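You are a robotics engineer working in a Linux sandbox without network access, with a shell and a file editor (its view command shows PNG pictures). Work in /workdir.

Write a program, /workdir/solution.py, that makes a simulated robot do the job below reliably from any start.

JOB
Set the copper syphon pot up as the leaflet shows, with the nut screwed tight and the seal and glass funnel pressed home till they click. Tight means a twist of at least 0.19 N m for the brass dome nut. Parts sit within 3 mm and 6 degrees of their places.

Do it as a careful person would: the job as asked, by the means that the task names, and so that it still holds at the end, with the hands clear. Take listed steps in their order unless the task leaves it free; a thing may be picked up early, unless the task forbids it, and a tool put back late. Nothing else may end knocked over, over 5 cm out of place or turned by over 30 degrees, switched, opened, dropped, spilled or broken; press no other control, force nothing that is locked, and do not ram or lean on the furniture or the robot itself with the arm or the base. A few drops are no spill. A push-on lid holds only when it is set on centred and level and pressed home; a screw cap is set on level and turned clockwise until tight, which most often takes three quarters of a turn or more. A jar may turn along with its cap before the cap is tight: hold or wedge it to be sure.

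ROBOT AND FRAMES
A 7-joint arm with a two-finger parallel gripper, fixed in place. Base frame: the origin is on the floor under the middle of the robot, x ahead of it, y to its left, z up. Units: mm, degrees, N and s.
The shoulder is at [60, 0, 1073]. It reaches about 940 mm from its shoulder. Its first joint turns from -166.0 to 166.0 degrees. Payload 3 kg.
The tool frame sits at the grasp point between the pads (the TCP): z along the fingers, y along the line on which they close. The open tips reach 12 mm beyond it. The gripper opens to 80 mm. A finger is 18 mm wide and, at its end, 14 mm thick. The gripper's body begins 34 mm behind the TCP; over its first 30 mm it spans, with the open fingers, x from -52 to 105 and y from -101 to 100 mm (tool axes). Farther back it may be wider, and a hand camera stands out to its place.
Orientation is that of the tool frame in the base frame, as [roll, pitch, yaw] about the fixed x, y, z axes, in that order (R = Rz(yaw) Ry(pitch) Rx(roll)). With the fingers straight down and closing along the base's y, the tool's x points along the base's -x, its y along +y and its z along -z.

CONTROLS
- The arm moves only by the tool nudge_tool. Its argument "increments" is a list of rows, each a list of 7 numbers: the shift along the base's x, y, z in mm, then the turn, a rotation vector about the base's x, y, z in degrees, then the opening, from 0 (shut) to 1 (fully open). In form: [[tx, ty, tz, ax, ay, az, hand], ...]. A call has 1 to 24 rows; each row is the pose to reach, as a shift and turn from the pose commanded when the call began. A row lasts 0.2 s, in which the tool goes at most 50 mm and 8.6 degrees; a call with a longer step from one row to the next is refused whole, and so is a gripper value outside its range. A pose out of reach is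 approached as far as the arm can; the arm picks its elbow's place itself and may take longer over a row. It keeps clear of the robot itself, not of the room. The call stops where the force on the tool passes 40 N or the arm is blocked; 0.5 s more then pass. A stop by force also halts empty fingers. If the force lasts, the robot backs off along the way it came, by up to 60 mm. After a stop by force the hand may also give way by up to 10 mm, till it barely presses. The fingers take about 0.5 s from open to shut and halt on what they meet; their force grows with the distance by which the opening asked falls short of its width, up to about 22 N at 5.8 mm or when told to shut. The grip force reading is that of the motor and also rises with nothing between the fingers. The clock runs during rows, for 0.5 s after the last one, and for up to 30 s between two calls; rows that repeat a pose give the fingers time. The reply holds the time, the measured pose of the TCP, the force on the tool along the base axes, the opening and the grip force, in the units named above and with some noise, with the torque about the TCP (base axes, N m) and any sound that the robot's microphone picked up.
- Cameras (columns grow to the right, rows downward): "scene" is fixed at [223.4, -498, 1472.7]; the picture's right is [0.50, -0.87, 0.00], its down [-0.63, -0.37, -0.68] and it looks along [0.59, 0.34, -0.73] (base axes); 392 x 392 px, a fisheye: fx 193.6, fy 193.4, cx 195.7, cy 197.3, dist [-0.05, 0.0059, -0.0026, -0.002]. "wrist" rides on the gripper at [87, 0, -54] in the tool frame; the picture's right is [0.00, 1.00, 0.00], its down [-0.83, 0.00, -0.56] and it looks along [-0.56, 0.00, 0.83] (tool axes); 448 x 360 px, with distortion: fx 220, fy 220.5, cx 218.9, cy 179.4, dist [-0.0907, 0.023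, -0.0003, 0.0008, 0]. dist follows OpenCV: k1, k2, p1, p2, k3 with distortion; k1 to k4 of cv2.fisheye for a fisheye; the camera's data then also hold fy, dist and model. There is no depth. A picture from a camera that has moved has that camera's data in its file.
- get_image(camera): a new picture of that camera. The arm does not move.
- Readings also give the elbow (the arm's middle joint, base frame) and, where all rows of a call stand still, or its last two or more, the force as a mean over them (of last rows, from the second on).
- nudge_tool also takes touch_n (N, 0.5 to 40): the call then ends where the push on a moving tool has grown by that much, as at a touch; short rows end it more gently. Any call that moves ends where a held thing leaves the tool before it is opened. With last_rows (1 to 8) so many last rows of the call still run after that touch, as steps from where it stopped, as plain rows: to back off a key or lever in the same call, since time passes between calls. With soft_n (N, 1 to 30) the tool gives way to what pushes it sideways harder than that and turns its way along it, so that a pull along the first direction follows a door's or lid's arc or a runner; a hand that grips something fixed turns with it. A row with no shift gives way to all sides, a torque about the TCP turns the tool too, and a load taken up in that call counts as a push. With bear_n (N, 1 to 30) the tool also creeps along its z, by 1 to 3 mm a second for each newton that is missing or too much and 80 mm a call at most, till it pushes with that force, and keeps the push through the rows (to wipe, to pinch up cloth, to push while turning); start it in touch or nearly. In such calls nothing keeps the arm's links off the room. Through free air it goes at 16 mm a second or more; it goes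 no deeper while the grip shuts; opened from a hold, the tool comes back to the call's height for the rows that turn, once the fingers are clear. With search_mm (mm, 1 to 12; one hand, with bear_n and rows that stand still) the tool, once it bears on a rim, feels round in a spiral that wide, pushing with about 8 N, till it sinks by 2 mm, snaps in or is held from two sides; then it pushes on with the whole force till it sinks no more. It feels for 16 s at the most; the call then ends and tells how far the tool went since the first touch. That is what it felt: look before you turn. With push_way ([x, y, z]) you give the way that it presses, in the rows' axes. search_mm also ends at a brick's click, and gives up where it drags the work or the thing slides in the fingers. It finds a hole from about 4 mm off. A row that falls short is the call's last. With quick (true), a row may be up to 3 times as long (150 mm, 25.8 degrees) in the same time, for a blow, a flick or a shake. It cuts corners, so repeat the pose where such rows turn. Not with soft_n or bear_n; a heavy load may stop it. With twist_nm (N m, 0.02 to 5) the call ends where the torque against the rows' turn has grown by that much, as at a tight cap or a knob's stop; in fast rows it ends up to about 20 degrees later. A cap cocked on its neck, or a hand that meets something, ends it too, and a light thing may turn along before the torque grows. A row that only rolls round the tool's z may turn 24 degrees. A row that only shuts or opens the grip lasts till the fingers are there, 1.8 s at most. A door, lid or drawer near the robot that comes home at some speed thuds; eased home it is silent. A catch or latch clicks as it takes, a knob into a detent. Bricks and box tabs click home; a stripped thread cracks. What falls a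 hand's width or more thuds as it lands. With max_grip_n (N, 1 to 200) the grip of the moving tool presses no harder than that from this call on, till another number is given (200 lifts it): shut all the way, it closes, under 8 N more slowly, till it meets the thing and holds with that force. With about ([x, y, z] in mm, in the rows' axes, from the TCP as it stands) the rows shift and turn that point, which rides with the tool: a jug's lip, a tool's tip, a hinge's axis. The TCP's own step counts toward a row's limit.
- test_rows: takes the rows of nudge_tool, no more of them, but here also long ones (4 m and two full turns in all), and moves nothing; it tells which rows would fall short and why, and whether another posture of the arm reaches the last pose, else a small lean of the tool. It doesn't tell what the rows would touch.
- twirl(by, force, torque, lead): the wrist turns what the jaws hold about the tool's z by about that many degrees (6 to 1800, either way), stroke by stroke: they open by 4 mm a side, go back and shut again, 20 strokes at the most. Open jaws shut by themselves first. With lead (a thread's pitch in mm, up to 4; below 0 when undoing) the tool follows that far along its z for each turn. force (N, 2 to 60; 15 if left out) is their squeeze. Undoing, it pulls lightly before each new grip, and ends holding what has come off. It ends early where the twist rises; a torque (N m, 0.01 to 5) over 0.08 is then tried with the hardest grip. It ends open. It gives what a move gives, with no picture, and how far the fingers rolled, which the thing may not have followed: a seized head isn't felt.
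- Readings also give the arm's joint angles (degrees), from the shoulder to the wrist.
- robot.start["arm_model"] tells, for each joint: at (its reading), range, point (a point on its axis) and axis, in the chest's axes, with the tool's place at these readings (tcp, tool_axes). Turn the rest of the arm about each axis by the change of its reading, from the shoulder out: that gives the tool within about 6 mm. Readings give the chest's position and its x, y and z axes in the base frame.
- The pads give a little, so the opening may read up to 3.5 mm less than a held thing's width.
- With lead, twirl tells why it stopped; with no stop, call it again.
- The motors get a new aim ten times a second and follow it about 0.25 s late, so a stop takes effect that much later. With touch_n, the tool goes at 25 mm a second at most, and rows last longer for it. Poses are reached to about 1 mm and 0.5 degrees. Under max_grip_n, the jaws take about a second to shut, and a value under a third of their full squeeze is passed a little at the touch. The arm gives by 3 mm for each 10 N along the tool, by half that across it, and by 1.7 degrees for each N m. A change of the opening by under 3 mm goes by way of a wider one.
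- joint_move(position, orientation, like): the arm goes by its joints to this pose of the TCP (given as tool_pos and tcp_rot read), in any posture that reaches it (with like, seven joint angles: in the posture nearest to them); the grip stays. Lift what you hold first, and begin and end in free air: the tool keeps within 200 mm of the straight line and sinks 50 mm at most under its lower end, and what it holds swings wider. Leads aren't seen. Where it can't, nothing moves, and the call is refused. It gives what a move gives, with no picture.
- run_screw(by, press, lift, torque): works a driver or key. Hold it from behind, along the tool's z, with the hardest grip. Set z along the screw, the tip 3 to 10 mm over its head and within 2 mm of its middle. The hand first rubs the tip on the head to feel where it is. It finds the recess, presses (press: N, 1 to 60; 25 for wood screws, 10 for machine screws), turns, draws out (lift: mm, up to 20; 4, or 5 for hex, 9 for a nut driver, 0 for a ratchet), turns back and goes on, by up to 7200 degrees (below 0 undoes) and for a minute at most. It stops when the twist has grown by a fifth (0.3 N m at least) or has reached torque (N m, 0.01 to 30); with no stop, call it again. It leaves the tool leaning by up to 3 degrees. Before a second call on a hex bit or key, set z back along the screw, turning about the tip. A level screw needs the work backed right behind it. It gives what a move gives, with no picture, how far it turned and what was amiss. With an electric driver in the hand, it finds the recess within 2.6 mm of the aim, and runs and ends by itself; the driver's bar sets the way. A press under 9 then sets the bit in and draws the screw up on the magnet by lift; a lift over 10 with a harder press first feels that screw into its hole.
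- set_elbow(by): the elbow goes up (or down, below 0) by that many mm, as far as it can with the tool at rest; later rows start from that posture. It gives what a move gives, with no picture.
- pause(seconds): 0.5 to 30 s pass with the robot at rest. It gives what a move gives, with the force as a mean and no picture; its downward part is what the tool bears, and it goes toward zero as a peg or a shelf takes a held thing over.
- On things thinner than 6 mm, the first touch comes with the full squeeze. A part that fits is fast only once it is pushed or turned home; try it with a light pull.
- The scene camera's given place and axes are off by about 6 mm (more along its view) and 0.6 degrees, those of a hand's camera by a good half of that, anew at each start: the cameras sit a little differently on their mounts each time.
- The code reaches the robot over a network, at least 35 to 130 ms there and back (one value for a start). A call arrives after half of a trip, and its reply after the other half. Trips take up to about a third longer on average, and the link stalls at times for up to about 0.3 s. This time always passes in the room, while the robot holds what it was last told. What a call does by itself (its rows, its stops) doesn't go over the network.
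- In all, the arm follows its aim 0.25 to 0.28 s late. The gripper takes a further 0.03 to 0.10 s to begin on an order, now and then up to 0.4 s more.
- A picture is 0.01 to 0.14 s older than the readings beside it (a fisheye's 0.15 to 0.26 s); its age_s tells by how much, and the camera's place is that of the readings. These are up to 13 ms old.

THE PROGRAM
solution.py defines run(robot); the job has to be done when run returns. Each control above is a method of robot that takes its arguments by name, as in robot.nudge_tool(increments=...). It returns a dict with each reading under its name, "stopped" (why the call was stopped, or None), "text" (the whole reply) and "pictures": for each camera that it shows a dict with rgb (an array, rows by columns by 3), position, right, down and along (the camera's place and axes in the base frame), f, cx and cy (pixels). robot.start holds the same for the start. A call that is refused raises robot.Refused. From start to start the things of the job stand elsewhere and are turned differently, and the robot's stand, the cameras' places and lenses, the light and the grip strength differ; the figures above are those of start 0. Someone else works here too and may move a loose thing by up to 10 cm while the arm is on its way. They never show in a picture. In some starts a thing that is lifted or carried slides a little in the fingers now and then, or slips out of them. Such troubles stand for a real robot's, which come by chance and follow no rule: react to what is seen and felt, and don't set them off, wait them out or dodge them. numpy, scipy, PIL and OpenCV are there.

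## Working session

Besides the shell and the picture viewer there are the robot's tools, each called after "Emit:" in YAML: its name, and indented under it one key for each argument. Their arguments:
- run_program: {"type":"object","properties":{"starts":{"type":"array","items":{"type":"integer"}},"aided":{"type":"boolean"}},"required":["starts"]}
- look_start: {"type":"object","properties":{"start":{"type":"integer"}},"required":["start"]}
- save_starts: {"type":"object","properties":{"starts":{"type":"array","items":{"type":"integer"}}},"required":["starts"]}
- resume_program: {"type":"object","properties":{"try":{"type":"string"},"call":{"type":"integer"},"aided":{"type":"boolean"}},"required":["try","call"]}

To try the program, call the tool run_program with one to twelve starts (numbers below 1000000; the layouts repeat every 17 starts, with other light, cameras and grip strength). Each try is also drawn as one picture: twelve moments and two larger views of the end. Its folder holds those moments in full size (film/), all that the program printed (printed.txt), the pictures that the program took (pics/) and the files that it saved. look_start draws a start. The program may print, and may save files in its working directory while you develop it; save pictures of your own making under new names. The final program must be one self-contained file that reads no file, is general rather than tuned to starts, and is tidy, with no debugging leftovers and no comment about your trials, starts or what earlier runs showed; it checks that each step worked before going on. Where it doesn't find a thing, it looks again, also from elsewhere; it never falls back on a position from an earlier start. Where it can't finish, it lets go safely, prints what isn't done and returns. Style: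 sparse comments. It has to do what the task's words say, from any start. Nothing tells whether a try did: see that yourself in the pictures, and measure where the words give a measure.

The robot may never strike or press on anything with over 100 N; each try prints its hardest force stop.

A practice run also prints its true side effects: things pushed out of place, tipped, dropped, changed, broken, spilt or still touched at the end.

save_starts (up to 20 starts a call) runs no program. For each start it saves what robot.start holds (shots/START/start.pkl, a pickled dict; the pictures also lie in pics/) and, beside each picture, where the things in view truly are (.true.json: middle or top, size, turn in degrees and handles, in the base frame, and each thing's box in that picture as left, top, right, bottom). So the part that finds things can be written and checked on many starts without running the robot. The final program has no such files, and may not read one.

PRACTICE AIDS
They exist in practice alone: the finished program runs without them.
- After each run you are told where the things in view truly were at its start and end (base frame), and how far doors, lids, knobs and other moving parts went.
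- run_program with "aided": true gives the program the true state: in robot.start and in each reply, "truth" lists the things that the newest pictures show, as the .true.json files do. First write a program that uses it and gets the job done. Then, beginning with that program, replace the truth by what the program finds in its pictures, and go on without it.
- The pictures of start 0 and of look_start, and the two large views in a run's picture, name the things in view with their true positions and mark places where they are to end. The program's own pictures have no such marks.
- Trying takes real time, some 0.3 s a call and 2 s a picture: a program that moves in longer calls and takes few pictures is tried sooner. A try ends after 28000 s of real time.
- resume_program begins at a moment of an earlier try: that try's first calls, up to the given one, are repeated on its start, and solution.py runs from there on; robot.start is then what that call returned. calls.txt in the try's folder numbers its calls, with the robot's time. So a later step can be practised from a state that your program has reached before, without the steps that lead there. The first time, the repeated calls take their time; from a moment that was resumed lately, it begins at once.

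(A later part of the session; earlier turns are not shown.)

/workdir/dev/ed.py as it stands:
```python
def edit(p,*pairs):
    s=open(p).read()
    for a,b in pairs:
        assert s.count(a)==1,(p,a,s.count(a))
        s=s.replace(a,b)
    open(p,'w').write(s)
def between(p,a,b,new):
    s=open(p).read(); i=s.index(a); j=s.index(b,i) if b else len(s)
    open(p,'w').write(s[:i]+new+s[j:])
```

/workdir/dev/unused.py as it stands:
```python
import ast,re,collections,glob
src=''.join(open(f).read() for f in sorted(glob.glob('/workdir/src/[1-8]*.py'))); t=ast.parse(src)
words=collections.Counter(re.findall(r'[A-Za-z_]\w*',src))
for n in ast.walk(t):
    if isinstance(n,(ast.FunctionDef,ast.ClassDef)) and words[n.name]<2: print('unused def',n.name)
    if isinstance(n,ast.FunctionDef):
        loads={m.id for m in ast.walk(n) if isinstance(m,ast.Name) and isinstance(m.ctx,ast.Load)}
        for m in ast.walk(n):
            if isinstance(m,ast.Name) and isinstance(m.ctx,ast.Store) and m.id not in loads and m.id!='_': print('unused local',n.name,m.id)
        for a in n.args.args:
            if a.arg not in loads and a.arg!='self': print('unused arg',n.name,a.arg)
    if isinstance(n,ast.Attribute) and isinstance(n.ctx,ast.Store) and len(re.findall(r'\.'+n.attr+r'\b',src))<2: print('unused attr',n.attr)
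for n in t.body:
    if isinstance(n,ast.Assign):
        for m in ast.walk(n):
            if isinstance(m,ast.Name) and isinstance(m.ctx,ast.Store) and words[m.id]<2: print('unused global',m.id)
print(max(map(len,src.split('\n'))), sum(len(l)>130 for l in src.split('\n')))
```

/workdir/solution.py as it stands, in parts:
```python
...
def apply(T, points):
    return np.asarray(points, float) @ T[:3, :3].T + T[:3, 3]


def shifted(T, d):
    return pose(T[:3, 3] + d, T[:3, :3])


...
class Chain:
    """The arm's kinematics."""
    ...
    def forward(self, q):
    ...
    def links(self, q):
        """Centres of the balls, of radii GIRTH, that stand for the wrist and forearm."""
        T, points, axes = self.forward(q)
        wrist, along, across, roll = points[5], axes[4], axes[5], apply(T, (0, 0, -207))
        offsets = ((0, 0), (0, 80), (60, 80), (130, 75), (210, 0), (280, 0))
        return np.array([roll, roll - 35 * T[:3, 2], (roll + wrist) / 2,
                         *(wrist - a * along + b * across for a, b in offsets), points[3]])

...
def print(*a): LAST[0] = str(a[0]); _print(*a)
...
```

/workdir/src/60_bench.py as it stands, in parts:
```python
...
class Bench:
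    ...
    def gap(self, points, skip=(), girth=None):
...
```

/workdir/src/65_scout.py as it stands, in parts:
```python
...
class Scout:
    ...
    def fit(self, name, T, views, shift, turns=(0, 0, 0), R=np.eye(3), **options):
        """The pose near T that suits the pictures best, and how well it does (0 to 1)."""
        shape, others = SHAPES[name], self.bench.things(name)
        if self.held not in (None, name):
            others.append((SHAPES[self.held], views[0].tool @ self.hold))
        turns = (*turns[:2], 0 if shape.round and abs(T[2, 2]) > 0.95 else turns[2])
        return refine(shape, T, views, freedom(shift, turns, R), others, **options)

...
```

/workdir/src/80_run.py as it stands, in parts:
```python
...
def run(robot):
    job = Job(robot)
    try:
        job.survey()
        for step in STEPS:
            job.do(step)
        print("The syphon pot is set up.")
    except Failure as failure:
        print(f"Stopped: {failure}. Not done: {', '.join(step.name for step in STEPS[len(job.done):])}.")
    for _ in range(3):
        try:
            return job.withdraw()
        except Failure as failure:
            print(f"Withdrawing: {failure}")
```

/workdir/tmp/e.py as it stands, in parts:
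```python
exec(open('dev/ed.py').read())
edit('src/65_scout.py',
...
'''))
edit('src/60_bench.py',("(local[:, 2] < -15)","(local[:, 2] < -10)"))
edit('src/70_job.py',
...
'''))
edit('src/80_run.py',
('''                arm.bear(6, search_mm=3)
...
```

```bash
cd /workdir && cat src/65_scout.py src/70_job.py
```

```text
# ---------------------------------------------------------------- finding things

BEARINGS = (45, 0, 90, -45, 135, -90)
# Hand places from the stand, in axes that point away from the robot, with the hand's yaw and lean.
VANTAGES = [((-131, 160, 350), -45, -10), ((-25, 171, 370), -85, 0), ((-128, -118, 350), 45, 10),
            ((-36, 42, 370), 140, -15), ((-56, 20, 370), 190, 0)]
LOOKOUTS = [((-130, 0, 0), 0, 0), ((-60, 90, 0), -60, 0), ((-60, -90, 0), 60, 0), ((-40, 0, 40), 170, -10)]
SURE, CERTAIN = 0.33, 0.42  # shares of matching edges


class Scout:
    """Moves the hand about and keeps the map of the table up to date."""

    def __init__(self, robot):
        self.robot, self.arm = robot, Arm(robot)
        self.bench = Bench(self.arm.chain)
        self.places = self.bench.places
        self.held = self.hold = None
        self.homes = []

    def load(self):
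        points = [HAND_SKIN, finger_points(max(self.arm.opening, self.arm.width))]
        return np.vstack(points + ([apply(self.hold, SHAPES[self.held].skin)] if self.held else []))

    def travel(self, *stops):
        """Brings the hand to the first stop, in a posture that can go on through the others."""
        arm, bench, load = self.arm, self.bench, self.load()
        for _ in range(3):
            way = bench.route(arm.tool, arm.joints, stops, load)
            if way:
                return arm.go(*way, step=35 if self.held else 45)
            way, posture = bench.change_posture(arm.tool, arm.joints, stops, load)
            arm.go(*way)
            arm.swing(posture)
        raise Trouble("no clear way")

    def fit(self, name, T, views, shift, turns=(0, 0, 0), R=np.eye(3), **options):
        """The pose near T that suits the pictures best, and how well it does (0 to 1)."""
        shape, others = SHAPES[name], self.bench.things(name)
        if self.held not in (None, name):
            others.append((SHAPES[self.held], views[0].tool @ self.hold))
        turns = (*turns[:2], 0 if shape.round and abs(T[2, 2]) > 0.95 else turns[2])
        return refine(shape, T, views, freedom(shift, turns, R), others, **options)

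    def fit_level(self, name, T, views, spread, spin, **options):
        """Fits a thing whose height is known. One level look tells too little about how far off it is."""
        sight = unit(apply(T, SHAPES[name].middle) - views[0].eye)
        depth = spread if len(views) > 1 or sight[2] < -0.45 else 0.1
        axes = turn(z=heading(sight))
        offsets = (0, -2.5, 2.5) if name == "funnel" and depth > 2 else (0,)  # Its thin rim has near false matches.
        fits = [self.fit(name, shifted(T, d * axes[:, 0]), views, (depth, spread, 0), (0, 0, spin), axes, **options) for d in offsets]
        return max(fits, key=lambda fit: fit[1] - 0.01 * norm((fit[0] - T)[:3, 3]))

    def rank(self, name, starts, views, spread, off_tint=0.18):
        """Guesses at where a thing is, fitted to the pictures: (share, pose), the best first."""
        shape, fits = SHAPES[name], []
        for T in starts:
            first = np.clip(0.8 * spread * views[0].focal[0] / norm(T[:3, 3] - views[0].eye), 4, 12)
            T, share = self.fit_level(name, T, views, spread, 6, reaches=(first, first / 2, 2.5, 2, 1.5))
            if name in TINTS and len(starts) > 1:
                share *= fade(norm(tint(shape, T, views) - TINTS[name]), off_tint, 0.2)
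            fits.append((share, T))
        return sorted(fits, key=lambda fit: -fit[0])

    def settle_on(self, name, starts, views, spread):
        return next((T for share, T in self.rank(name, starts, views, spread) if share > SURE), None)

    def sightings(self, name, views, around, reach, count, slants=None, **options):
        """Searches the pictures for a thing upright on the table or, given slants, fallen anywhere."""
        shape, starts = SHAPES[name], []
        step, vacant = np.clip(shape.radius / 7, min(3.5, reach / 10), 10), lambda spots: self.bench.vacant(name, spots)
        for level, slant in itertools.product(LEVELS, slants) if slants else [(0, 0)]:
            def search(views, around, reach, step, yaws, count):
                centre = np.array([*around[:2], self.bench.table + level])
                return scan(shape, views, centre, reach, step, [shape.lying(slant, yaw) for yaw in yaws], vacant, count)

            if shape.round:
                starts += search(views, around, reach, step, range(0, 360, 20) if slant % 180 else [0], count)
                continue
            for T in search(views[:3], around, reach, step, range(0, 360, 9), count + 2):
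                starts += search(views, apply(T, shape.middle), 2 * step, step / 2.5, heading(T[:3, 0]) + np.arange(-9, 10, 3), 1)
        return self.rank(name, starts, views, step if shape.round else step / 2.5, **options)

    def spot(self, name, views, around, reach):
        for share, T in self.sightings(name, views, around, reach, 6):
            if share > SURE:
                self.places[name] = T
                return True
        return False

    def check(self, name, views, guesses=()):
        """Measures a thing anew where the map has it; tells whether it is still there."""
        place = self.settle_on(name, [self.places[name], *guesses], views, 3)
        if place is not None:
            self.places[name] = place
        return place is not None

    def tour(self, vantages, move):
        stand, views = self.places["stand"][:3, 3], []
        for offset, yaw, lean in vantages:
            move(pose(stand + turn(z=heading(stand)) @ offset, aim(heading(stand) + yaw, lean)))
            views.append(self.arm.look())
        return views

    def survey(self):
        arm, places = self.arm, self.places
        arm.go(raised(arm.tool, max(0, TABLE_HEIGHT + 400 - arm.tool[2, 3])))
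        for bearing in BEARINGS:
            arm.go(pose(turn(z=bearing) @ [565, 0, TABLE_HEIGHT + 450], aim(bearing)))
            views = [arm.look()]
            if self.spot("stand", views, turn(z=bearing) @ [700, 0, 0], 330):
                break
        else:
            raise Trouble("the stand is not found")
        views += self.tour(VANTAGES, arm.go)
        arm.mount = calibrate(views, arm.mount)
        places["stand"] = self.fit("stand", places["stand"], views, (8, 8, 10), (0, 0, 6), reaches=(6, 4, 3, 2, 1.5, 1.5))[0]
        if abs(places["stand"][2, 3] - TABLE_HEIGHT) > 2.5:
            self.bench.table = places["stand"][2, 3]
        places["stand"][2, 3] = self.bench.table
        for extra in (None, (40, 0, -30), (-70, 0, 30)):
            if extra:
                views = self.tour([(np.add(offset, extra) + 30 * UP, yaw + 20, lean) for offset, yaw, lean in VANTAGES], arm.go)
            self.take_stock(views)
            if len(places) == len(SHAPES):
                self.homes = [places[name][:3, 3] for name in ON_TABLE]
                return
        raise Trouble("not found: " + ", ".join(name for name in SHAPES if name not in places))

    def take_stock(self, views):
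        places, middle = self.places, self.places["stand"][:3, 3]
        if "board" not in places:
            self.spot("board", views, middle, 360)
        for name, offset in ON_BOARD.items():
            if name not in places and "board" in places:
                guess = places["board"] @ pose(offset)
                place = self.settle_on(name, [guess], views, 3)
                places[name] = guess if place is None else place
        for name in ON_TABLE:
            if name not in places:
                self.spot(name, views, middle, 380)

    def refresh(self, views, but):
        """Notes which of the other loose things in these pictures have been moved."""
        for name in ["board", *ON_TABLE]:
            before = self.places.get(name)
            if name == but or before is None or before[2, 3] > self.bench.table + 5:
                continue
            in_sight = sum(view.sees(apply(before, SHAPES[name].skin)).mean() for view in views) > 1.6
            if in_sight and not self.check(name, views) and self.spot(name, views, before[:3, 3], 110) and name == "board":
                for part, offset in ON_BOARD.items():
                    if part in self.places and apart(self.places[part], before @ pose(offset))[0] < 8:
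                        self.places[part] = self.places["board"] @ pose(offset)

    def peer(self, name, middle, views):
        """A close look at a part, from a side that these views lack."""
        options, load = [], self.load()
        for yaw, lean, back in itertools.product(range(0, 360, 20), (0, 20), (45, 85, 135, 200)):
            T = backed(pose(middle, aim(yaw, lean)), back + SHAPES[name].radius)
            ends = np.array([middle, (T @ self.arm.mount)[:3, 3]])
            if self.bench.gap(apply(T, load)) > 15 and self.arm.chain.stretch(T) < 700:
                hidden = any(shape.hides(apply(inv(place), ends[:1]), apply(inv(place), ends[1]), 4)[0]
                             for shape, place in self.bench.things(name))
                novelty = min([100, *(abs(wrap(yaw - facing(view.tool))) for view in views)])
                options.append((novelty + 150 * (not hidden) - 0.4 * back - 0.1 * abs(wrap(yaw - heading(middle))), [T]))
        stops = self.bench.best(options)[1]
        if stops is None:
            raise Trouble("it cannot be seen from near")
        self.travel(*stops)
        return self.arm.look()

    def judge(self, name, views, middle):
        """How a part lies near this point; it may lean on something, but does not hover."""
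        shape, off_tint = SHAPES[name], 0.55  # From near, polished metal mirrors the table.
        fits = self.sightings(name, views, middle, 22, 2, RESTS[name], off_tint=off_tint)
        for _, T in fits[:3] + self.sightings(name, views, middle, 22, 1, LEANS[name], off_tint=off_tint)[:3]:
            T, share = self.fit(name, T, views, (3, 3, 4), (10, 10, 10), reaches=(8, 6, 4, 3, 2, 1.5))
            foot = apply(T, shape.hull)[:, 2].min()
            level = min(self.bench.table + LEVELS, key=lambda level: abs(level - foot))
            share *= fade(foot - level, 1, 2.5) * fade(norm(tint(shape, T, views) - TINTS[name]), off_tint, 0.2)
            if tilt(T) < 8:
                T = moved(T, np.r_[0, 0, 0, -tipping(T)], apply(T, shape.middle))
                T[2, 3] = level
            fits.append((share / 1.1 - 0.02, T))
        return sorted(fits, key=lambda fit: -fit[0])

    def inspect(self, name, T):
        """Looks closely where a part seems to be; tells whether it is there, and notes how it lies."""
        before, self.places[name] = self.places[name], T
        self.arm.opening = 80
        middle, views = apply(T, SHAPES[name].middle), []
        while len(views) < 3:
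            views.append(self.peer(name, middle, views))
            fits = self.judge(name, views, middle) if len(views) > 1 else []
            if fits and not any(other > 0.85 * fits[0][0] and T[:3, 2] @ fits[0][1][:3, 2] < 0.8 for other, T in fits):
                break
        found = bool(fits) and fits[0][0] > CERTAIN
        self.places[name] = fits[0][1] if found else before
        return found

    def seek(self, name, around=None, guesses=()):
        """Finds a thing that has left its place: at one of the guesses, else round about a point."""
        around, views, tried = self.places[name][:3, 3] if around is None else around, [], []
        height = max(self.bench.table + 330, around[2] + SHAPES[name].hi[2] + 130 if guesses else 0)
        for offset, yaw, lean in LOOKOUTS:
            T = pose(turn(z=heading(around)) @ offset + (*around[:2], height), aim(heading(around) + yaw, lean))
            try:
                self.travel(shifted(T, 150 * T[:3, 1]) if self.held else T)  # It looks past what it holds.
            except Trouble:
                continue
            views.append(self.arm.look())
            if len(views) < 2:
                continue
            self.refresh(views, name)
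            place = self.settle_on(name, [*guesses] + [self.places[name]] * (name not in RESTS), views, 3)
            if place is not None:
                self.places[name] = place
                return views
            if name not in RESTS:
                if self.spot(name, views, around, 80 * len(views)):
                    return views
                continue
            for slants, reach in [(RESTS[name], 80 * len(views))] + [(LEANS[name], 150)] * (len(views) == 3):
                for share, T in self.sightings(name, views, around, reach, 4, slants)[:6]:
                    middle = apply(T, SHAPES[name].middle)
                    if share > 0.8 * SURE and all(norm(middle - other) > 18 for other in tried):
                        tried.append(middle)
                        if self.inspect(name, T):
                            return views
        raise Trouble("it is not found")


# ---------------------------------------------------------------- the steps

class Grip:
    """A way to hold a part: where, how wide it is there, the hand's lean and, unless it is round, the hand's yaws."""

    def __init__(self, point, width, lean, back=0.0, yaws=None, play=0):
        self.point, self.width, self.lean, self.back, self.yaws, self.play = point, width, lean, back, yaws, play
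        self.level = lean <= -55
        self.wide = min(80, width + (10 if self.level else 18))


def grips(height, width, *leans, **options):
    return [Grip((0, 0, height), width, lean, **options) for lean in leans]


class Step:
    """One panel of the leaflet: a part is drawn `lift` upward and lowered by `rise` onto a point of another part.

    It begins to engage `entry` above that point, and is in once it is within `depth`, at worst `slack` more.
    """

    def __init__(self, name, onto, seat, lift, rise, entry, ways, depth=2, slack=0, droop=np.eye(4)):
        self.name, self.onto, self.seat, self.grips, self.droop = name, onto, seat, ways, droop
        self.lift, self.rise, self.entry, self.depth, self.slack = lift, rise, entry, depth, slack


FORK_DROOP = moved(np.eye(4), (0, 0, 0, 0, 16, 0), np.array([12.8, 0, 0]))  # till the nut holds it level
STEPS = [
    Step("burner", "stand", (*HEARTH, 13), 40, 25, 6, grips(24, 56, 15, 22)),
    Step("wick holder", "burner", (0, 0, 24), 22, 30, 13, grips(29, 22, -60, -65, -55, back=4)),
    Step("snuffer", "wick holder", (0, 0, 24), 40, 30, 15, grips(17, 20, 10, 20)),
    Step("windscreen", "burner", (0, 0, 24), 40, 68, 8, grips(46, 56.8, 15, 22)),
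    Step("fork arm", "stand", (*POST, 190), 45, 38, 19,
         [Grip((20.2, 0, 12.8), 68.3, 0, yaws=(90, -90)), Grip((30, 0, 12.8), 18, 0, yaws=(0, 180))], droop=FORK_DROOP),
    Step("nut", "stand", (*POST, 199), 45, 30, 10, grips(15, 25.6, 0), depth=8.7),
    Step("globe", "fork arm", (76, 0, -91), 60, 12.5, 7, grips(113, 56, 15, 22, 30), depth=4),
    Step("seal", "globe", (0, 0, 101), 40, 30, 10, grips(24.7, 42, 0), depth=9),
    Step("funnel", "seal", (0, 0, -78), 115, 118, 98, grips(200, 72, 22, 30), depth=9),
    Step("filter", "funnel", (0, 0, 105), 45, 125, 10, grips(96.5, 13, 12)),
    Step("lid", "funnel", (0, 0, 203), 40, 25, 5, grips(29, 16, 12, 20)),
    Step("stirrer", "stand", (*TUBE, 18), 40, 60, 42, grips(120, 4, 40, 50, 60, back=8, yaws=(0, 180), play=45), slack=14),
]
ASKEW = 25  # A part that leans more is stood up before it is used.
SIDEWAYS = {"globe": 90, "stirrer": 60}


class Planner(Scout):
    """Chooses how to take hold of a part and how to bring it home."""

    def rate(self, step, grip, stops, width, spent=0):
        strain = max(self.arm.chain.stretch(T) for T in stops)
        if strain > 712:
            return -99.0
        room = 18
        for T in (*stops[1:], *(blend(stops[0], stops[1], share) for share in (0, 0.6, 0.8))):
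            room = min(room, self.bench.room(T, width, step.name)) if room > 0 else room
        spent += abs(wrap(facing(stops[1]) - heading(stops[1][:2, 3]) - 180 * grip.level))
        return room - 0.02 * spent - 0.15 * max(0, strain - 690) if room > 0.5 else -99.0

    def pick_stops(self, step, grip, yaw):
        place = self.places[step.name]
        askew = turn(*tipping(place) * (tilt(place) < ASKEW))
        grasp = backed(pose(apply(place, grip.point), askew @ aim(yaw, grip.lean)), grip.back)
        lifted = raised(grasp, step.lift)
        return [backed(grasp, 80), grasp, lifted, backed(lifted, 70)] if grip.level else [backed(grasp, 55), grasp, lifted]

    def plan_pick(self, step, grip):
        place = self.places[step.name]
        outward = heading(place[:2, 3] - self.arm.chain.shoulder[:2])
        if grip.yaws:
            choices = [(heading(place[:3, 0 if tilt(place) < ASKEW else 2]) + yaw + off, 5 * abs(off))
                       for yaw in grip.yaws for off in range(-grip.play, grip.play + 1, 5)]
        else:
            choices = [(outward + off, 0) for off in (range(132, 229, 3) if grip.level else range(-108, 200, 6))]
        options = [(self.pick_stops(step, grip, yaw), spent) for yaw, spent in choices]
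        return self.bench.best([(self.rate(step, grip, stops, grip.wide, spent), stops) for stops, spent in options])

    def seat(self, step):
        return self.places[step.onto] @ pose(step.seat)

    def place_stops(self, step, hold, spin):
        home = self.seat(step) @ pose(R=turn(z=spin)) @ inv(hold)
        stops = [raised(home, step.rise), home, backed(home, 55)]
        if step.name in SIDEWAYS:
            stops.insert(0, shifted(stops[0], SIDEWAYS[step.name] * self.seat(step)[:3, 0]))
        return stops

    def plan_place(self, step, grip, hold):
        spins = {"fork arm": [0], "stirrer": [0, 180]}.get(step.name, range(0, 360, 12))
        options = [self.place_stops(step, hold, spin) for spin in spins]
        short = 4 if step.name == "globe" else 1  # The fingertips may meet the fork just before the collar does.
        return self.bench.best([(self.rate(step, grip, [raised(T, short) for T in stops], grip.width + 6), stops)
                                for stops in options])

    def as_gripped(self, step, grip, grasp):
        place = self.places[step.name]
        return pose(place[:3, 3], turn(z=facing(grasp))) if grip.play else place

    def plan(self, step):
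        """The grip that leaves most room both where the part stands and where it goes."""
        best, place = (-50, None, None), self.places[step.name]
        for grip in step.grips if tilt(place) < ASKEW else ():
            merit, stops = self.plan_pick(step, grip)
            if merit > best[0]:
                merit = min(merit, self.plan_place(step, grip, inv(stops[1]) @ self.as_gripped(step, grip, stops[1]))[0])
                best = max(best, (merit, grip, stops), key=lambda option: option[0])
            if best[0] > 7:
                break
        if best[2] is None and step.name in RESTS:
            for grip in self.moving_grips(step) if tilt(place) < ASKEW else self.righting_grips(step):
                merit, stops = self.plan_pick(step, grip)
                if stops and self.plan_set_down(step, grip, place, inv(stops[1]) @ place)[1]:
                    return merit, grip, stops
        return best

    def moving_grips(self, step):
        """Leaning grips, to get a part out of a tight corner."""
        return [Grip(grip.point, grip.width, lean, 4, grip.yaws) for lean in (30, -30, 42, -42, 52, -52) for grip in step.grips]

    def most_upright(self, name, place, hold):
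        """How a fallen part is best laid down on the level z = 0: the hand's pose, the part's slant, and what that settles to."""
        shape, now = SHAPES[name], min(RESTS[name], key=lambda rest: abs(rest - tilt(place)))
        hand = pose(R=turn(z=90 - heading(hold[1, :3]))) @ inv(hold)
        for slant in sorted(range(-180, 181, 4), key=abs) if abs(hold[1, 2]) < 0.3 else ():
            rest = next(rest for rest, most in RESTS[name].items() if abs(slant) <= most)
            T = shape.lying(slant, 0) @ hand
            if rest <= min(now, abs(slant) + 2) and headroom(T) > -2:
                return raised(T, max(0, -headroom(T))), abs(slant), rest
        foot = (*apply(place, shape.middle)[:2], apply(place, shape.hull)[:, 2].min())
        return shifted(place, -np.array(foot)) @ inv(hold), now, now

    def righting_grips(self, step):
        """Grips on a fallen part, first those with which it can be set down most upright, last those that only move it."""
        place, shape, found = self.places[step.name], SHAPES[step.name], []
        r, z = shape.core.outline.a.T
        low, high = z[r > r.max() - 0.3].min(), z[r > r.max() - 0.3].max()
        waist, floor = np.arange(low, high + 0.1, 0.5)[:, None] * UP, apply(place, shape.hull)[:, 2].min()
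        head_down = tilt(place) > 172
        for side, lean in itertools.product((0,) if head_down else (0, 180), range(-54, 41, 4)):
            options = []
            for height, back in itertools.product(np.arange(low - 10, high + 10, 2), range(0, 11, 2)):
                grip = Grip((0, 0, height), 2 * r.max(), lean, back, None if head_down else (side,))
                grasp = self.pick_stops(step, grip, heading(place[:3, 2]) + side)[1]
                hold = inv(grasp) @ place
                on_pad = (abs(apply(hold, waist)[:, [0, 2]] - (0, 3)) < 7.5).all(1).sum() / min(len(waist), 24)
                if on_pad > 0.4 and headroom(grasp) > floor and shape.distance(apply(inv(hold), PALM_SKIN)).min() > 3:
                    _, slant, rest = self.most_upright(step.name, place, hold)
                    options.append((rest + 0.4 * max(slant - rest, 6) - 10 * min(on_pad, 1) + 0.02 * abs(lean), grip))
            found += sorted(options, key=lambda option: option[0])[:1]
        length = np.ptp(apply(place, shape.hull)[:, :2] @ unit(place[:2, 2]))
        by_the_ends = [Grip(shape.middle, length, lean, 4, (90, -90)) for lean in (0, 20, -20) if abs(tilt(place) - 90) < 22]
        return [grip for _, grip in sorted(found, key=lambda option: option[0])] + by_the_ends

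    def plan_set_down(self, step, grip, place, hold):
        """A free place on the table, between those where parts have stood."""
        home, _, rest = self.most_upright(step.name, place, hold)
        options, skin = [], apply(home @ hold, SHAPES[step.name].hull)
        spots = [(a + b) / 2 for a, b in itertools.combinations_with_replacement(self.homes, 2)]
        if tilt(place) < ASKEW:
            spots = [spot for spot in spots if norm(spot - place[:3, 3]) > 40]
        column = (skin + 14 * UP, 60 * UP[None], 170 * UP[None])
        spots.sort(key=lambda spot: -sum(self.bench.gap(spot + points, [step.name]) for points in column))
        for spot, spin in itertools.product(spots[:10], range(0, 360, 20)):
            T = pose(spot, turn(z=spin))
            if self.bench.gap(apply(raised(T, 14), skin), [step.name]) > 12:
                stops = [raised(T @ home, 45), T @ home, backed(T @ home, 55)]
                away = abs(wrap(heading((T @ home @ hold)[:3, 2]) - heading(-spot)))  # The next grip comes from its top.
                options.append((self.rate(step, grip, stops, grip.width + 8, 3 * away * (rest > 0)), stops))
        return self.bench.best(options)
```

```bash
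cd /workdir && cat dev/sum.py | head -50; for s in 102 103 104 105 106 107 108 109 110 111 112 113; do echo "--- $s"; grep -E "REGROUP|placed" runs/045_start$s/log.txt | cut -c1-150 | awk '{print}' | grep -E "REGROUP" ; grep -E "placed" runs/045_start$s/log.txt | tail -1 | cut -c1-160; done
```

```text
"""notable lines of the logs of a run"""
import sys,glob,re,os,numpy as np
for f in sorted(sum((glob.glob(f'/workdir/runs/{r}*/log.txt') for r in sys.argv[1:]),[]),key=lambda f:(f[14:17],int(f.split('start')[1].split('/')[0]))):
    out=[]; cur=''; last=None; shot=''; nut=[]; y0=None; grip=''; srch=[]
    for l in open(f):
        l=l.rstrip().replace('nudge_tool','').replace(', ',' ')
        if ' shot ' in l: shot=l.split()[-1]; continue
        if ' == ' in l: cur=l.split('== ')[1].split(' t ')[0].strip()
        note=any(k in l for k in ('REGROUP','NONE','Traceback','Error','left the tool','pop','crack','thud','passed','blocked'))
        if 'search_mm' in l: srch.append(cur[:3])
        m=re.search(r'err \[([^]]*)\]',l)
        if m and np.hypot(*map(float,m[1].split()[:2]))>float(os.environ.get('E',3)) and 'stirrer' not in l+cur and cur: note=True
        if ' hold ' in l:
            h=np.array(list(map(float,re.findall(r'\[([^]]*)\]',l)[-1].split())))
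            if last is not None and last[0]==cur and np.linalg.norm(h-last[1])>4: note=True; l+=f' SLID {np.linalg.norm(h-last[1]):.1f}'
            last=cur,h
        if ' roll -3.00 ' in l: w=l.split(); nut.append(w[4].replace('0.','.')); grip=w[6]
        if 'nut yaw before' in l and 'None' not in l: y0=float(l.split()[-1])
        if 'nutyaw' in l and 'clasp' not in l and y0 is not None: nut.append(f'd{(float(l.split()[-1])-y0+180)%360-180:.0f}')
        if note: out.append(f'  {cur[:12]} s{shot} '+re.sub(' +',' ',l)[:150])
    print(f.split('/')[3],l.split('] ')[-1][:9],'grip',grip,'nut',*nut,'search',*srch,'|',open(f.replace('log.txt','printed.txt')).read().strip().split('\n')[-1][:70])
    if out: print('\n'.join(out[:int(os.environ.get("N",14))]))
--- 102
[450] placed err [0.6, -0.1, -0.0] tilt 0.0/0 yaw -46.1/133.0 off seat [-0.0, -0.0, 0.0] q 
--- 103
[440] placed err [0.1, 0.3, -0.0] tilt 0.0/0 yaw -43.2/136.0 off seat [-0.4, -0.4, 0.0] q 
--- 104
[430] placed err [0.8, -1.2, -0.0] tilt 0.0/0 yaw -41.8/134.0 off seat [-0.3, -0.3, 0.0] q 
--- 105
[172] == nut REGROUP nut: it slipped out of the fingers t 365.90
[437] placed err [-0.4, -0.2, -0.0] tilt 0.0/0 yaw -41.7/134.0 off seat [-0.3, -0.2, 0.0] q 
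--- 106
[403] placed err [0.2, -0.2, -0.0] tilt 0.0/0 yaw -44.2/135.0 off seat [0.4, 0.4, 0.0] q 
--- 107
[404] placed err [0.6, -0.9, -0.0] tilt 0.0/0 yaw -47.3/135.0 off seat [0.4, 0.4, 0.0] q 
--- 108
[405] == stirrer REGROUP stirrer: it jams in the board t 921.20
[461] placed err [0.0, -0.4, -0.0] tilt 0.0/0 yaw -40.2/-44.0 off seat [0.1, 0.1, 0.0] q 
--- 109
[403] == stirrer REGROUP stirrer: it does not sit in its place t 908.30
[367] placed err [0.1, -0.3, -0.4] tilt 0.0/0 off seat [-0.8, -0.8, 0.0] q 
--- 110
[426] placed err [1.3, -0.8, -0.0] tilt 0.0/0 yaw -45.3/134.0 off seat [0.3, 0.3, 0.0] q 
--- 111
[400] placed err [0.3, -0.2, -0.0] tilt 0.0/0 yaw -43.3/134.0 off seat [-0.3, -0.3, 0.0] q 
--- 112
[396] placed err [-0.1, -0.5, -0.0] tilt 0.0/0 yaw -41.7/134.0 off seat [-0.2, -0.2, 0.0] q 
--- 113
[178] == fork arm REGROUP fork arm: it does not sit in its place t 380.30
[268] == globe REGROUP globe: it slipped out of the fingers t 693.90
[360] == funnel REGROUP funnel: it slipped out of the fingers t 858.30
[497] placed err [0.7, 0.0, -0.0] tilt 0.0/0 yaw -44.1/136.0 off seat [-0.3, -0.3, 0.0] q 
```

```bash
cd /workdir && awk '/== fork arm pick/,/== globe pick/' runs/045_start113/log.txt | cut -c1-220 | head -90
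```

```text
[142] == fork arm pick  t 313.50
[144]   shot 23
[145] see fork arm err [0.5, 0.0, 0.5] tilt 0.0/0 yaw -43.3/-43.0 q 0.78
[156]   shot 24
[158] picked 67.30 lean 0 yaw 46.50 q 0.61
[158] == fork arm place  t 336.40
[160]   shot 25
[161] hold err [1.1, 0.2, -0.5] tilt 0.2/0 yaw -44.2/-44.0 [-0.7, 19.8, 12.7] q 0.62 0.64 0.12 0.30 0.66 0.63 0.32
[161] follow stand err [0.6, 0.1, 2.6] tilt 0.0/0 yaw -44.8/-45.0 q 0.61
[166]    nudge_tool {'touch_n': 3} [508.1, 519.3, 959.3] F [-0.7, -0.3, -1.2] w 67.30 stopped in row 12: the force on the tool changed by as much as was ask  
[166] depth 6.67 off [0.0, -0.2]
[167]   shot 26
[168] hold err [1.1, -0.2, 0.2] tilt 0.5/0 yaw -44.8/-45.0 [-0.7, 19.8, 12.7] q 0.63 0.64 0.64 0.31 0.67 0.67 0.32
[169]    nudge_tool {'bear_n': 3} [508.4, 519.1, 959.0] F [1.52, 1.81, 1.43] w 67.30   
[170]    nudge_tool {'bear_n': 6, 'search_mm': 3} [499.4, 518.0, 953.5] F [0.4, 0.16, 4.07] w 67.30   
[170] depth after 0.87
[170] release 0.87
[177]   shot 27
[178] follow stand err [7.6, -2.9, 2.6] tilt 0.0/0 yaw -44.8/-43.0 q 0.25
[178] see fork arm NONE q 0.20
[178] == fork arm REGROUP fork arm: it does not sit in its place t 380.30
[179] SEEK stand
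[181]   shot 28
[184]   shot 29
[185] see lid err [-1.0, -0.2, -0.4] tilt 0.0/0 q 0.65
[185] see seal err [-0.9, -0.5, 0.0] tilt 0.0/0 q 0.68
[185] see nut err [-0.6, -0.7, 0.0] tilt 0.0/0 q 0.46
[185] see stand err [0.7, -0.2, 2.6] tilt 0.0/0 yaw -42.7/-43.0 q 0.57
[185] SEEK fork arm
[187]   shot 30
[190]   shot 31
[191] see board err [-1.4, -0.3, 0.0] tilt 0.0/0 yaw -26.0/-26.0 q 0.78
[191] see lid err [-2.1, -0.1, -0.4] tilt 0.0/0 q 0.63
[191] see seal err [-1.4, -0.3, 0.0] tilt 0.0/0 q 0.68
[191] see nut err [-1.0, -1.4, 0.0] tilt 0.0/0 q 0.51
[191] see fork arm err [0.3, -0.7, -0.1] tilt 16.0/16 yaw -43.5/-43.0 q 0.63 0.18
[191] see fork arm err [0.3, -0.7, -0.1] tilt 16.0/16 yaw -43.6/-43.0 q 0.63
[191] == nut pick  t 401.10
[193]   shot 32
[194] see nut err [-0.0, 0.5, 0.0] tilt 0.0/0 q 0.74
[204]   shot 33
[206] picked 25.10 lean 0 yaw 39.70 q 0.64
[206] == nut place  t 425.40
[208]   shot 34
[209] hold err [0.6, 0.4, 0.2] tilt 0.1/0 [0.0, -0.1, 15.4] q 0.71 0.71 0.71 0.08 0.72 0.72 0.09
[209] follow stand err [1.0, 0.1, 2.6] tilt 0.0/0 yaw -42.9/-43.0 q 0.65
[211]    nudge_tool {'touch_n': 3} [485.5, 535.7, 971.9] F [-2.0, 0.2, -1.2] w 25.10 stopped in row 7: the force on the tool changed by as much as was aske  
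[211] depth 7.50 off [-0.9, 0.0]
[211] depth after 7.50
[212]    nudge_tool {'bear_n': 5} [485.5, 535.7, 971.8] F [-3.73, -0.49, 4.32] w 25.10   
[213]    nudge_tool {'bear_n': 6} [485.7, 535.2, 971.5] F [-3.4, -0.6, 4.5] w 25.10   
[213] roll -96.80 moment 0.08 grip 40.40 q7 93.40 [485.7, 535.2, 971.5]
[215] nut yaw before -120.00
[216]    twirl {'by': 1000, 'force': 20, 'torque': 0.22, 'lead': 1.25} [485.3, 535.6, 968.4] F [-0.19, -0.15, -0.16] w 38.90   910.00
[221]    twirl {'by': 1000, 'force': 20, 'torque': 0.22, 'lead': 1.25} [485.6, 535.2, 964.8] F [0.08, 0.09, -0.16] w 39.20   900.00
[224]    twirl {'by': 1000, 'force': 20, 'torque': 0.22, 'lead': 1.25} [485.3, 535.4, 964.6] F [-0.27, 0.09, 0.07] w 38.80 the twist at the wrist rose to the torque asked for  318.00
[226]   shot 35
[227] follow stand err [0.5, 0.9, 2.6] tilt 0.0/0 yaw -42.3/-43.0 q 0.60
[230] clasp [485.5, 536.3, 964.4] [-0.1, 0.4, 0.3] nutyaw -43.00 -43.00
[231] roll -100.00 moment 0.00 grip 0.10 q7 63.80 [487.0, 535.7, 963.8]
[233]   shot 36
[234] follow stand err [0.4, 1.3, 2.6] tilt 0.0/0 yaw -42.2/-43.0 q 0.61
[237] clasp [485.6, 536.6, 963.5] [0.3, 0.6, 0.6] nutyaw -50.00 -43.00
[238] roll -100.00 moment 0.00 grip 0.00 q7 70.60 [485.8, 536.0, 963.2]
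[240]   shot 37
[241] follow stand err [1.4, 0.7, 2.6] tilt 0.0/0 yaw -42.9/-44.0 q 0.62
[242] clasp [485.8, 536.3, 964.2] [-0.3, 0.0, 0.2] nutyaw -51.00 -44.00
[243] roll -100.00 moment 0.00 grip 0.10 q7 69.40 [486.0, 536.3, 963.4]
[245]   shot 38
[246] follow stand err [0.2, 1.0, 2.6] tilt 0.0/0 yaw -43.3/-44.0 q 0.61
[248] clasp [485.9, 536.3, 963.7] [-0.9, -0.2, 0.4] nutyaw -53.00 -44.00
[249] roll -3.00 moment 0.29 grip 40.20 q7 -22.50 [485.9, 536.7, 963.7]
[249] release -0.70
[252]   shot 39
[253] follow stand err [0.3, 1.1, 2.6] tilt 0.0/0 yaw -43.4/-44.0 q 0.58
[253] see nut err [0.1, -0.3, -0.0] tilt 0.0/0 q 0.70 0.35 0.19 0.66
[253] placed err [0.1, -0.3, -0.0] tilt 0.0/0 off seat [0.0, -0.2, 0.0] q  err [0.2, -0.2, 0.4] tilt 0.0/0 yaw -46.0/-46.0 nutyaw -53.00
[253] == globe pick  t 670.00
```

```bash
cd /workdir && awk '/== stirrer pick/,0' runs/045_start109/log.txt | cut -c1-220 | head -60; ls runs/045_start109; cat runs/045_start109/printed.txt
```

```text
[367] == stirrer pick  t 840.40
[370]   shot 61
[371] see stirrer err [0.1, -0.3, 0.0] tilt 0.0/0 yaw -38.5/-38.0 q 0.60
[379]   shot 62
[382] picked 3.60 lean 50 yaw 97.01 q 0.55
[382] == stirrer place  t 868.00
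[385]   shot 63
[386] hold err [2.7, -2.8, -0.1] tilt 0.4/1 yaw 134.3/-45.0 [92.0, -0.5, 85.8] q 
[386] follow stand err [0.6, 0.3, 2.6] tilt 0.0/0 yaw -45.1/-45.0 q 0.57
[390]   shot 64
[391] hold err [3.1, -3.0, 0.5] tilt 0.3/2 yaw 134.8/-45.0 [92.0, -0.5, 85.8] q 
[391] follow stand err [0.6, 0.2, 2.6] tilt 0.0/0 yaw -45.2/-45.0 q 0.44
[394]    nudge_tool {'touch_n': 3} [613.0, 467.4, 935.7] F [0.4, 0.5, -0.7] w 3.60 stopped in row 6: the force on the tool changed by as much as was aske  
[394] depth 42.02 off [-0.9, 1.2]
[395]   shot 65
[396] hold err [2.4, -2.5, 0.0] tilt 0.4/1 yaw 134.8/-45.0 [92.0, -0.5, 85.8] q 
[397]    nudge_tool {'bear_n': 3} [613.8, 466.2, 933.3] F [0.63, -1.25, 2.22] w 3.60   
[398]    nudge_tool {'bear_n': 6, 'search_mm': 3} [616.5, 463.2, 893.4] F [0.85, -1.29, 1.68] w 3.60 stopped in row 8: it sank and bears again, or is held from two sides;   
[398] depth after 0.02
[398] release 0.02
[402]   shot 66
[403] follow stand err [0.5, 0.0, 2.6] tilt 0.0/0 yaw -45.3/-45.0 q 0.53
[403] see stirrer err [0.5, -0.4, 0.0] tilt 0.0/0 yaw -38.7/-44.0 q 0.60
[403] == stirrer REGROUP stirrer: it does not sit in its place t 908.30
[404] SEEK stand
[407]   shot 67
[410]   shot 68
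[411] see stand err [0.1, -0.5, 2.6] tilt 0.0/0 yaw -45.1/-45.0 q 0.63
[411] SEEK stirrer
[413]   shot 69
[416]   shot 70
[417] see stirrer err [0.5, 0.9, -0.0] tilt 0.0/0 yaw -45.7/-44.0 q 0.69 0.61 0.69
[417] see stirrer err [0.4, 0.7, -0.0] tilt 0.0/0 yaw -45.2/-44.0 q 0.68
[419] real 1475.68 cpu 187.12
calls.pkl
calls.txt
film
film.png
log.txt
pics
printed.txt
shots.pkl
solution.py
stirrer: it does not sit in its place
The syphon pot is set up.
```

```bash
cd /workdir && awk '/== stirrer pick/,0' runs/045_start108/log.txt | cut -c1-220 | head -60; N=3 E=4 python3 dev/sum.py 045 | cut -c1-200
```

```text
[388] == stirrer pick  t 889.90
[391]   shot 60
[392] see stirrer err [0.2, -0.5, 0.0] tilt 0.0/0 yaw -47.1/-47.0 q 0.61
[402]   shot 61
[404]    nudge_tool {'touch_n': 2} [416.1, 724.6, 891.7] F [-0.2, 1.0, -0.2] w 3.80 stopped in row 7: the force on the tool changed by as much as was aske  
[405] == stirrer REGROUP stirrer: it jams in the board t 921.20
[407] SEEK stand
[410]   shot 62
[413]   shot 63
[414] see stand err [-0.8, -0.7, 2.6] tilt 0.0/0 yaw -44.9/-44.0 q 0.57 0.68
[414] SEEK stirrer
[416]   shot 64
[419]   shot 65
[420] see board err [-0.3, -0.6, 0.0] tilt 0.0/0 yaw -47.1/-47.0 q 0.81
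[420] see stirrer err [0.5, -0.0, 0.0] tilt 0.0/0 yaw 96.6/-82.0 q 0.63
[420] == stirrer pick  t 948.80
[422]    joint_move  [254.9, 595.8, 1167.9] F [0.1, -1.2, -0.4] w 21.60   
[423]    joint_move  [287.5, 588.2, 1185.6] F [0.4, 0.4, 0.8] w 21.60   
[424]    joint_move  [349.2, 548.1, 1196.9] F [0.5, 0.5, 0.3] w 21.60   
[426]   shot 66
[427] see stirrer err [-0.0, -0.1, 0.0] tilt 0.0/0 yaw 99.9/-82.0 q 0.57
[440]   shot 67
[443] picked 3.80 lean 50 yaw 96.82 q 0.60
[443] == stirrer place  t 990.40
[446]   shot 68
[447] hold err [0.0, 0.0, 0.5] tilt 0.4/0 yaw 134.9/-44.0 [91.4, 0.1, 84.7] q 
[447] follow stand err [0.1, 0.5, 2.6] tilt 0.0/0 yaw -44.4/-44.0 q 0.65
[451]   shot 69
[452] hold err [0.3, -0.2, 0.4] tilt 0.2/0 yaw 135.4/-44.0 [91.4, 0.1, 84.7] q 
[452] follow stand err [0.2, 0.7, 2.6] tilt 0.0/0 yaw -44.6/-44.0 q 0.50
[457]    nudge_tool {'touch_n': 3} [611.3, 469.2, 892.5] F [0.5, -0.1, 0.7] w 3.80 stopped in row 3: the force on the tool changed by as much as was aske  
[457] depth -0.01 off [-0.4, 0.3]
[457] depth after -0.01
[457] release -0.01
[460]   shot 70
[461] follow stand err [0.2, 0.6, 2.6] tilt 0.0/0 yaw -44.6/-44.0 q 0.55
[461] see stirrer err [0.0, -0.4, -0.0] tilt 0.0/0 yaw -40.2/-44.0 q 0.64
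[461] placed err [0.0, -0.4, -0.0] tilt 0.0/0 yaw -40.2/-44.0 off seat [0.1, 0.1, 0.0] q 
[463] real 1508.55 cpu 200.06
045_start102 real 1561 grip 26.90 nut .17 .16 .09 .07 .25 d96 search for | The syphon pot is set up.
  nut pick s29 [171] see nut NONE q 0.32
  nut pick s31 [178] see nut NONE q
045_start103 real 1563 grip 44.30 nut .18 .41 d71 search | The syphon pot is set up.
  burner pick s6 [24] see burner NONE q 0.06
  burner pick s8 [30] see snuffer NONE q 0.32
  burner pick s8 [30] see burner NONE q
045_start104 real 1576 grip 33.00 nut .26 d56 search | The syphon pot is set up.
  nut pick s27 [173] see nut NONE q 0.01
  nut pick s29 [179] see nut NONE q
045_start105 real 1526 grip 31.50 nut .21 d54 search | The syphon pot is set up.
  nut place s28 [172] {} [376.8 377.7 952.8] F [-2.4 -1.8 1.4] w 0.10 stopped in row 12: the held thing left the tool; the commanded pose is thud
  nut REGROUP  s28 [172] == nut REGROUP nut: it slipped out of the fingers t 365.90
  nut REGROUP  s30 [179] see nut NONE q 0.05
045_start106 real 1397 grip 27.80 nut .26 d68 search | The syphon pot is set up.
045_start107 real 1397 grip 38.80 nut .36 d44 search sti | The syphon pot is set up.
045_start108 real 1508 grip 45.40 nut .31 d52 search bur for | The syphon pot is set up.
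  stirrer REGR s61 [405] == stirrer REGROUP stirrer: it jams in the board t 921.20
045_start109 real 1475 grip 43.80 nut .22 d50 search fun sti | The syphon pot is set up.
  funnel place s51 [309] see funnel NONE q 0.33
  stirrer REGR s66 [403] == stirrer REGROUP stirrer: it does not sit in its place t 908.30
045_start110 real 1520 grip 26.90 nut .17 .11 .12 .16 .19 .24 d63 search | The syphon pot is set up.
045_start111 real 1367 grip 40.30 nut .26 d46 search | The syphon pot is set up.
045_start112 real 1418 grip 25.60 nut .24 d63 search | The syphon pot is set up.
045_start113 real 1589 grip 40.20 nut .29 d67 search for glo | The syphon pot is set up.
  fork arm pla s27 [178] follow stand err [7.6 -2.9 2.6] tilt 0.0/0 yaw -44.8/-43.0 q 0.25
  fork arm pla s27 [178] see fork arm NONE q 0.20
  fork arm REG s27 [178] == fork arm REGROUP fork arm: it does not sit in its place t 380.30
```

```bash
cd /workdir && cp -r src tmp/src_045 && python3 - <<'E'
exec(open('dev/ed.py').read())
edit('src/80_run.py',('''    except Failure as failure:
        print(f"Stopped:''','''    except Exception as failure:
        print(f"Stopped:'''))
E
dev/build.sh && python3 dev/unused.py; python3 -m pyflakes solution.py 2>&1 | head; grep -nE "open\(|pickle|truth|import " solution.py; grep -n "#" solution.py | grep -v -- "-----" | cut -c1-200; awk '{ if (length($0)>130) c++ } END {print c" long lines"}' solution.py; grep -n -B3 -- "# -------" solution.py | cut -c1-80
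```

```text
1692 solution.py
unused def run
134 2
python3.13: No module named pyflakes
6:import functools
7:import itertools
9:import cv2
10:import numpy as np
11:from scipy.optimize import least_squares
12:from scipy.spatial.transform import Rotation
313:# The slants at which a loose part can lie, each with the greatest slant from which it settles there.
317:LEANS = {name: range(18, max(rests), 18) or (-18, -9, 9, 18) for name, rests in RESTS.items()}  # against something else
318:COPPER = (0.53, -0.56)  # logarithms of red and of blue over green
749:            goal = shifted(T, -miss * min(0.4, 0.35 / max(norm(miss), 0.1)))  # Small moves overshoot.
930:# Hand places from the stand, in axes that point away from the robot, with the hand's yaw and lean.
934:SURE, CERTAIN = 0.33, 0.42  # shares of matching edges
976:        offsets = (0, -2.5, 2.5) if name == "funnel" and depth > 2 else (0,)  # Its thin rim has near false matches.
1100:        shape, off_tint = SHAPES[name], 0.55  # From near, polished metal mirrors the table.
1134:                self.travel(shifted(T, 150 * T[:3, 1]) if self.held else T)  # It looks past what it holds.
1185:FORK_DROOP = moved(np.eye(4), (0, 0, 0, 0, 16, 0), np.array([12.8, 0, 0]))  # till the nut holds it level
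1201:ASKEW = 25  # A part that leans more is stood up before it is used.
1249:        short = 4 if step.name == "globe" else 1  # The fingertips may meet the fork just before the collar does.
1325:                away = abs(wrap(heading((T @ home @ hold)[:3, 2]) - heading(-spot)))  # The next grip comes from its top.
1332:TIGHT, PITCH = 0.19, 1.25  # the nut: N m, and mm a turn
1334:PEGGED = ("filter", "stirrer")  # Drawn askew, they would lift the board.
1335:GENTLY = (2, 0.7)  # N and mm a row: a hard touch on the funnel would lever it out of its seal
1336:SHORT = 5  # mm; from there the funnel creeps home, as a knock would unseat the seal
1366:        if grip.play:  # The first squeeze turns a flat part square to the pads.
1544:            for _ in range(3):  # The jaws open in mid-turn: a hand that stops shut springs back and loosens the nut.
1596:        if step.name == "nut":  # It has pulled the fork arm level, and turned it within its play.
2 long lines
14-UP = np.array([0.0, 0.0, 1.0])
15-
16-
17:# ---------------------------------------------------------------- geometry
--
260-        return P[keep], D[keep]
261-
262-
263:# ---------------------------------------------------------------- the parts
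--
319-TINTS = {"burner": COPPER, "lid": COPPER, "fork arm": COPPER, "windscreen": 
320-         "nut": (0.29, -0.8), "snuffer": (0.11, -0.11)}
321-
322:# ---------------------------------------------------------------- vision
--
505-    return np.median(np.log(colours[:, [0, 2]] / colours[:, [1]]), 0) if len
506-
507-
508:# ---------------------------------------------------------------- the camer
--
558-            view.remount(mount)
559-    return mount
560-
561:# ---------------------------------------------------------------- the robot
--
674-        return np.hypot(np.sqrt(d @ d - along ** 2) - 88, along)
675-
676-
677:# ---------------------------------------------------------------- moving th
--
788-        return View(picture, self.tool, self.width, self.mount)
789-
790-
791:# ---------------------------------------------------------------- keeping c
--
924-        return -99.0, None
925-
926-
927:# ---------------------------------------------------------------- finding t
--
1156-        raise Trouble("it is not found")
1157-
1158-
1159:# ---------------------------------------------------------------- the step
--
1327-        return self.bench.best(options)
1328-
1329-
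1330:# ---------------------------------------------------------------- the job
```

```bash
cd /workdir && sed -i '1i\\' src/30_vision.py src/40_body.py && head -4 src/30_vision.py src/40_body.py && python3 - <<'E'
exec(open('dev/ed.py').read())
import re
for i,l in enumerate(open('solution.py')):
    if len(l)>131: print(i,l)
E
dev/build.sh; md5sum solution.py
```

```text
==> src/30_vision.py <==


# ---------------------------------------------------------------- vision


==> src/40_body.py <==


# ---------------------------------------------------------------- the robot's body

902         return all(self.gap(apply(self.chain.forward(leg)[0], load)) > 45 and self.gap(self.chain.links(leg), girth=Chain.GIRTH) > 35

976         fits = [self.fit(name, shifted(T, d * axes[:, 0]), views, (depth, spread, 0), (0, 0, spin), axes, **options) for d in offsets]

1694 solution.py
56c2e99eb704c4b2d2d25815aaf8ab24  solution.py
```

```bash
cd /workdir && python3 - <<'E'
exec(open('dev/ed.py').read())
edit('src/60_bench.py',('''        return all(self.gap(apply(self.chain.forward(leg)[0], load)) > 45 and self.gap(self.chain.links(leg), girth=Chain.GIRTH) > 35
''','''        return all(self.gap(apply(self.chain.forward(leg)[0], load)) > 45
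                   and self.gap(self.chain.links(leg), girth=Chain.GIRTH) > 35
'''))
edit('src/65_scout.py',('''        fits = [self.fit(name, shifted(T, d * axes[:, 0]), views, (depth, spread, 0), (0, 0, spin), axes, **options) for d in offsets]
''','''        fits = [self.fit(name, shifted(T, d * axes[:, 0]), views, (depth, spread, 0), (0, 0, spin), axes, **options)
                for d in offsets]
'''))
E
dev/build.sh; md5sum solution.py; cp solution.py tmp/final_046.py; du -sh runs; df -h . | tail -1
```

```text
1696 solution.py
03bf57b895fc6cff5cf4bab158306db3  solution.py
3.3G	runs
/dev/vda        252G  4.7G   77G   6% /
```

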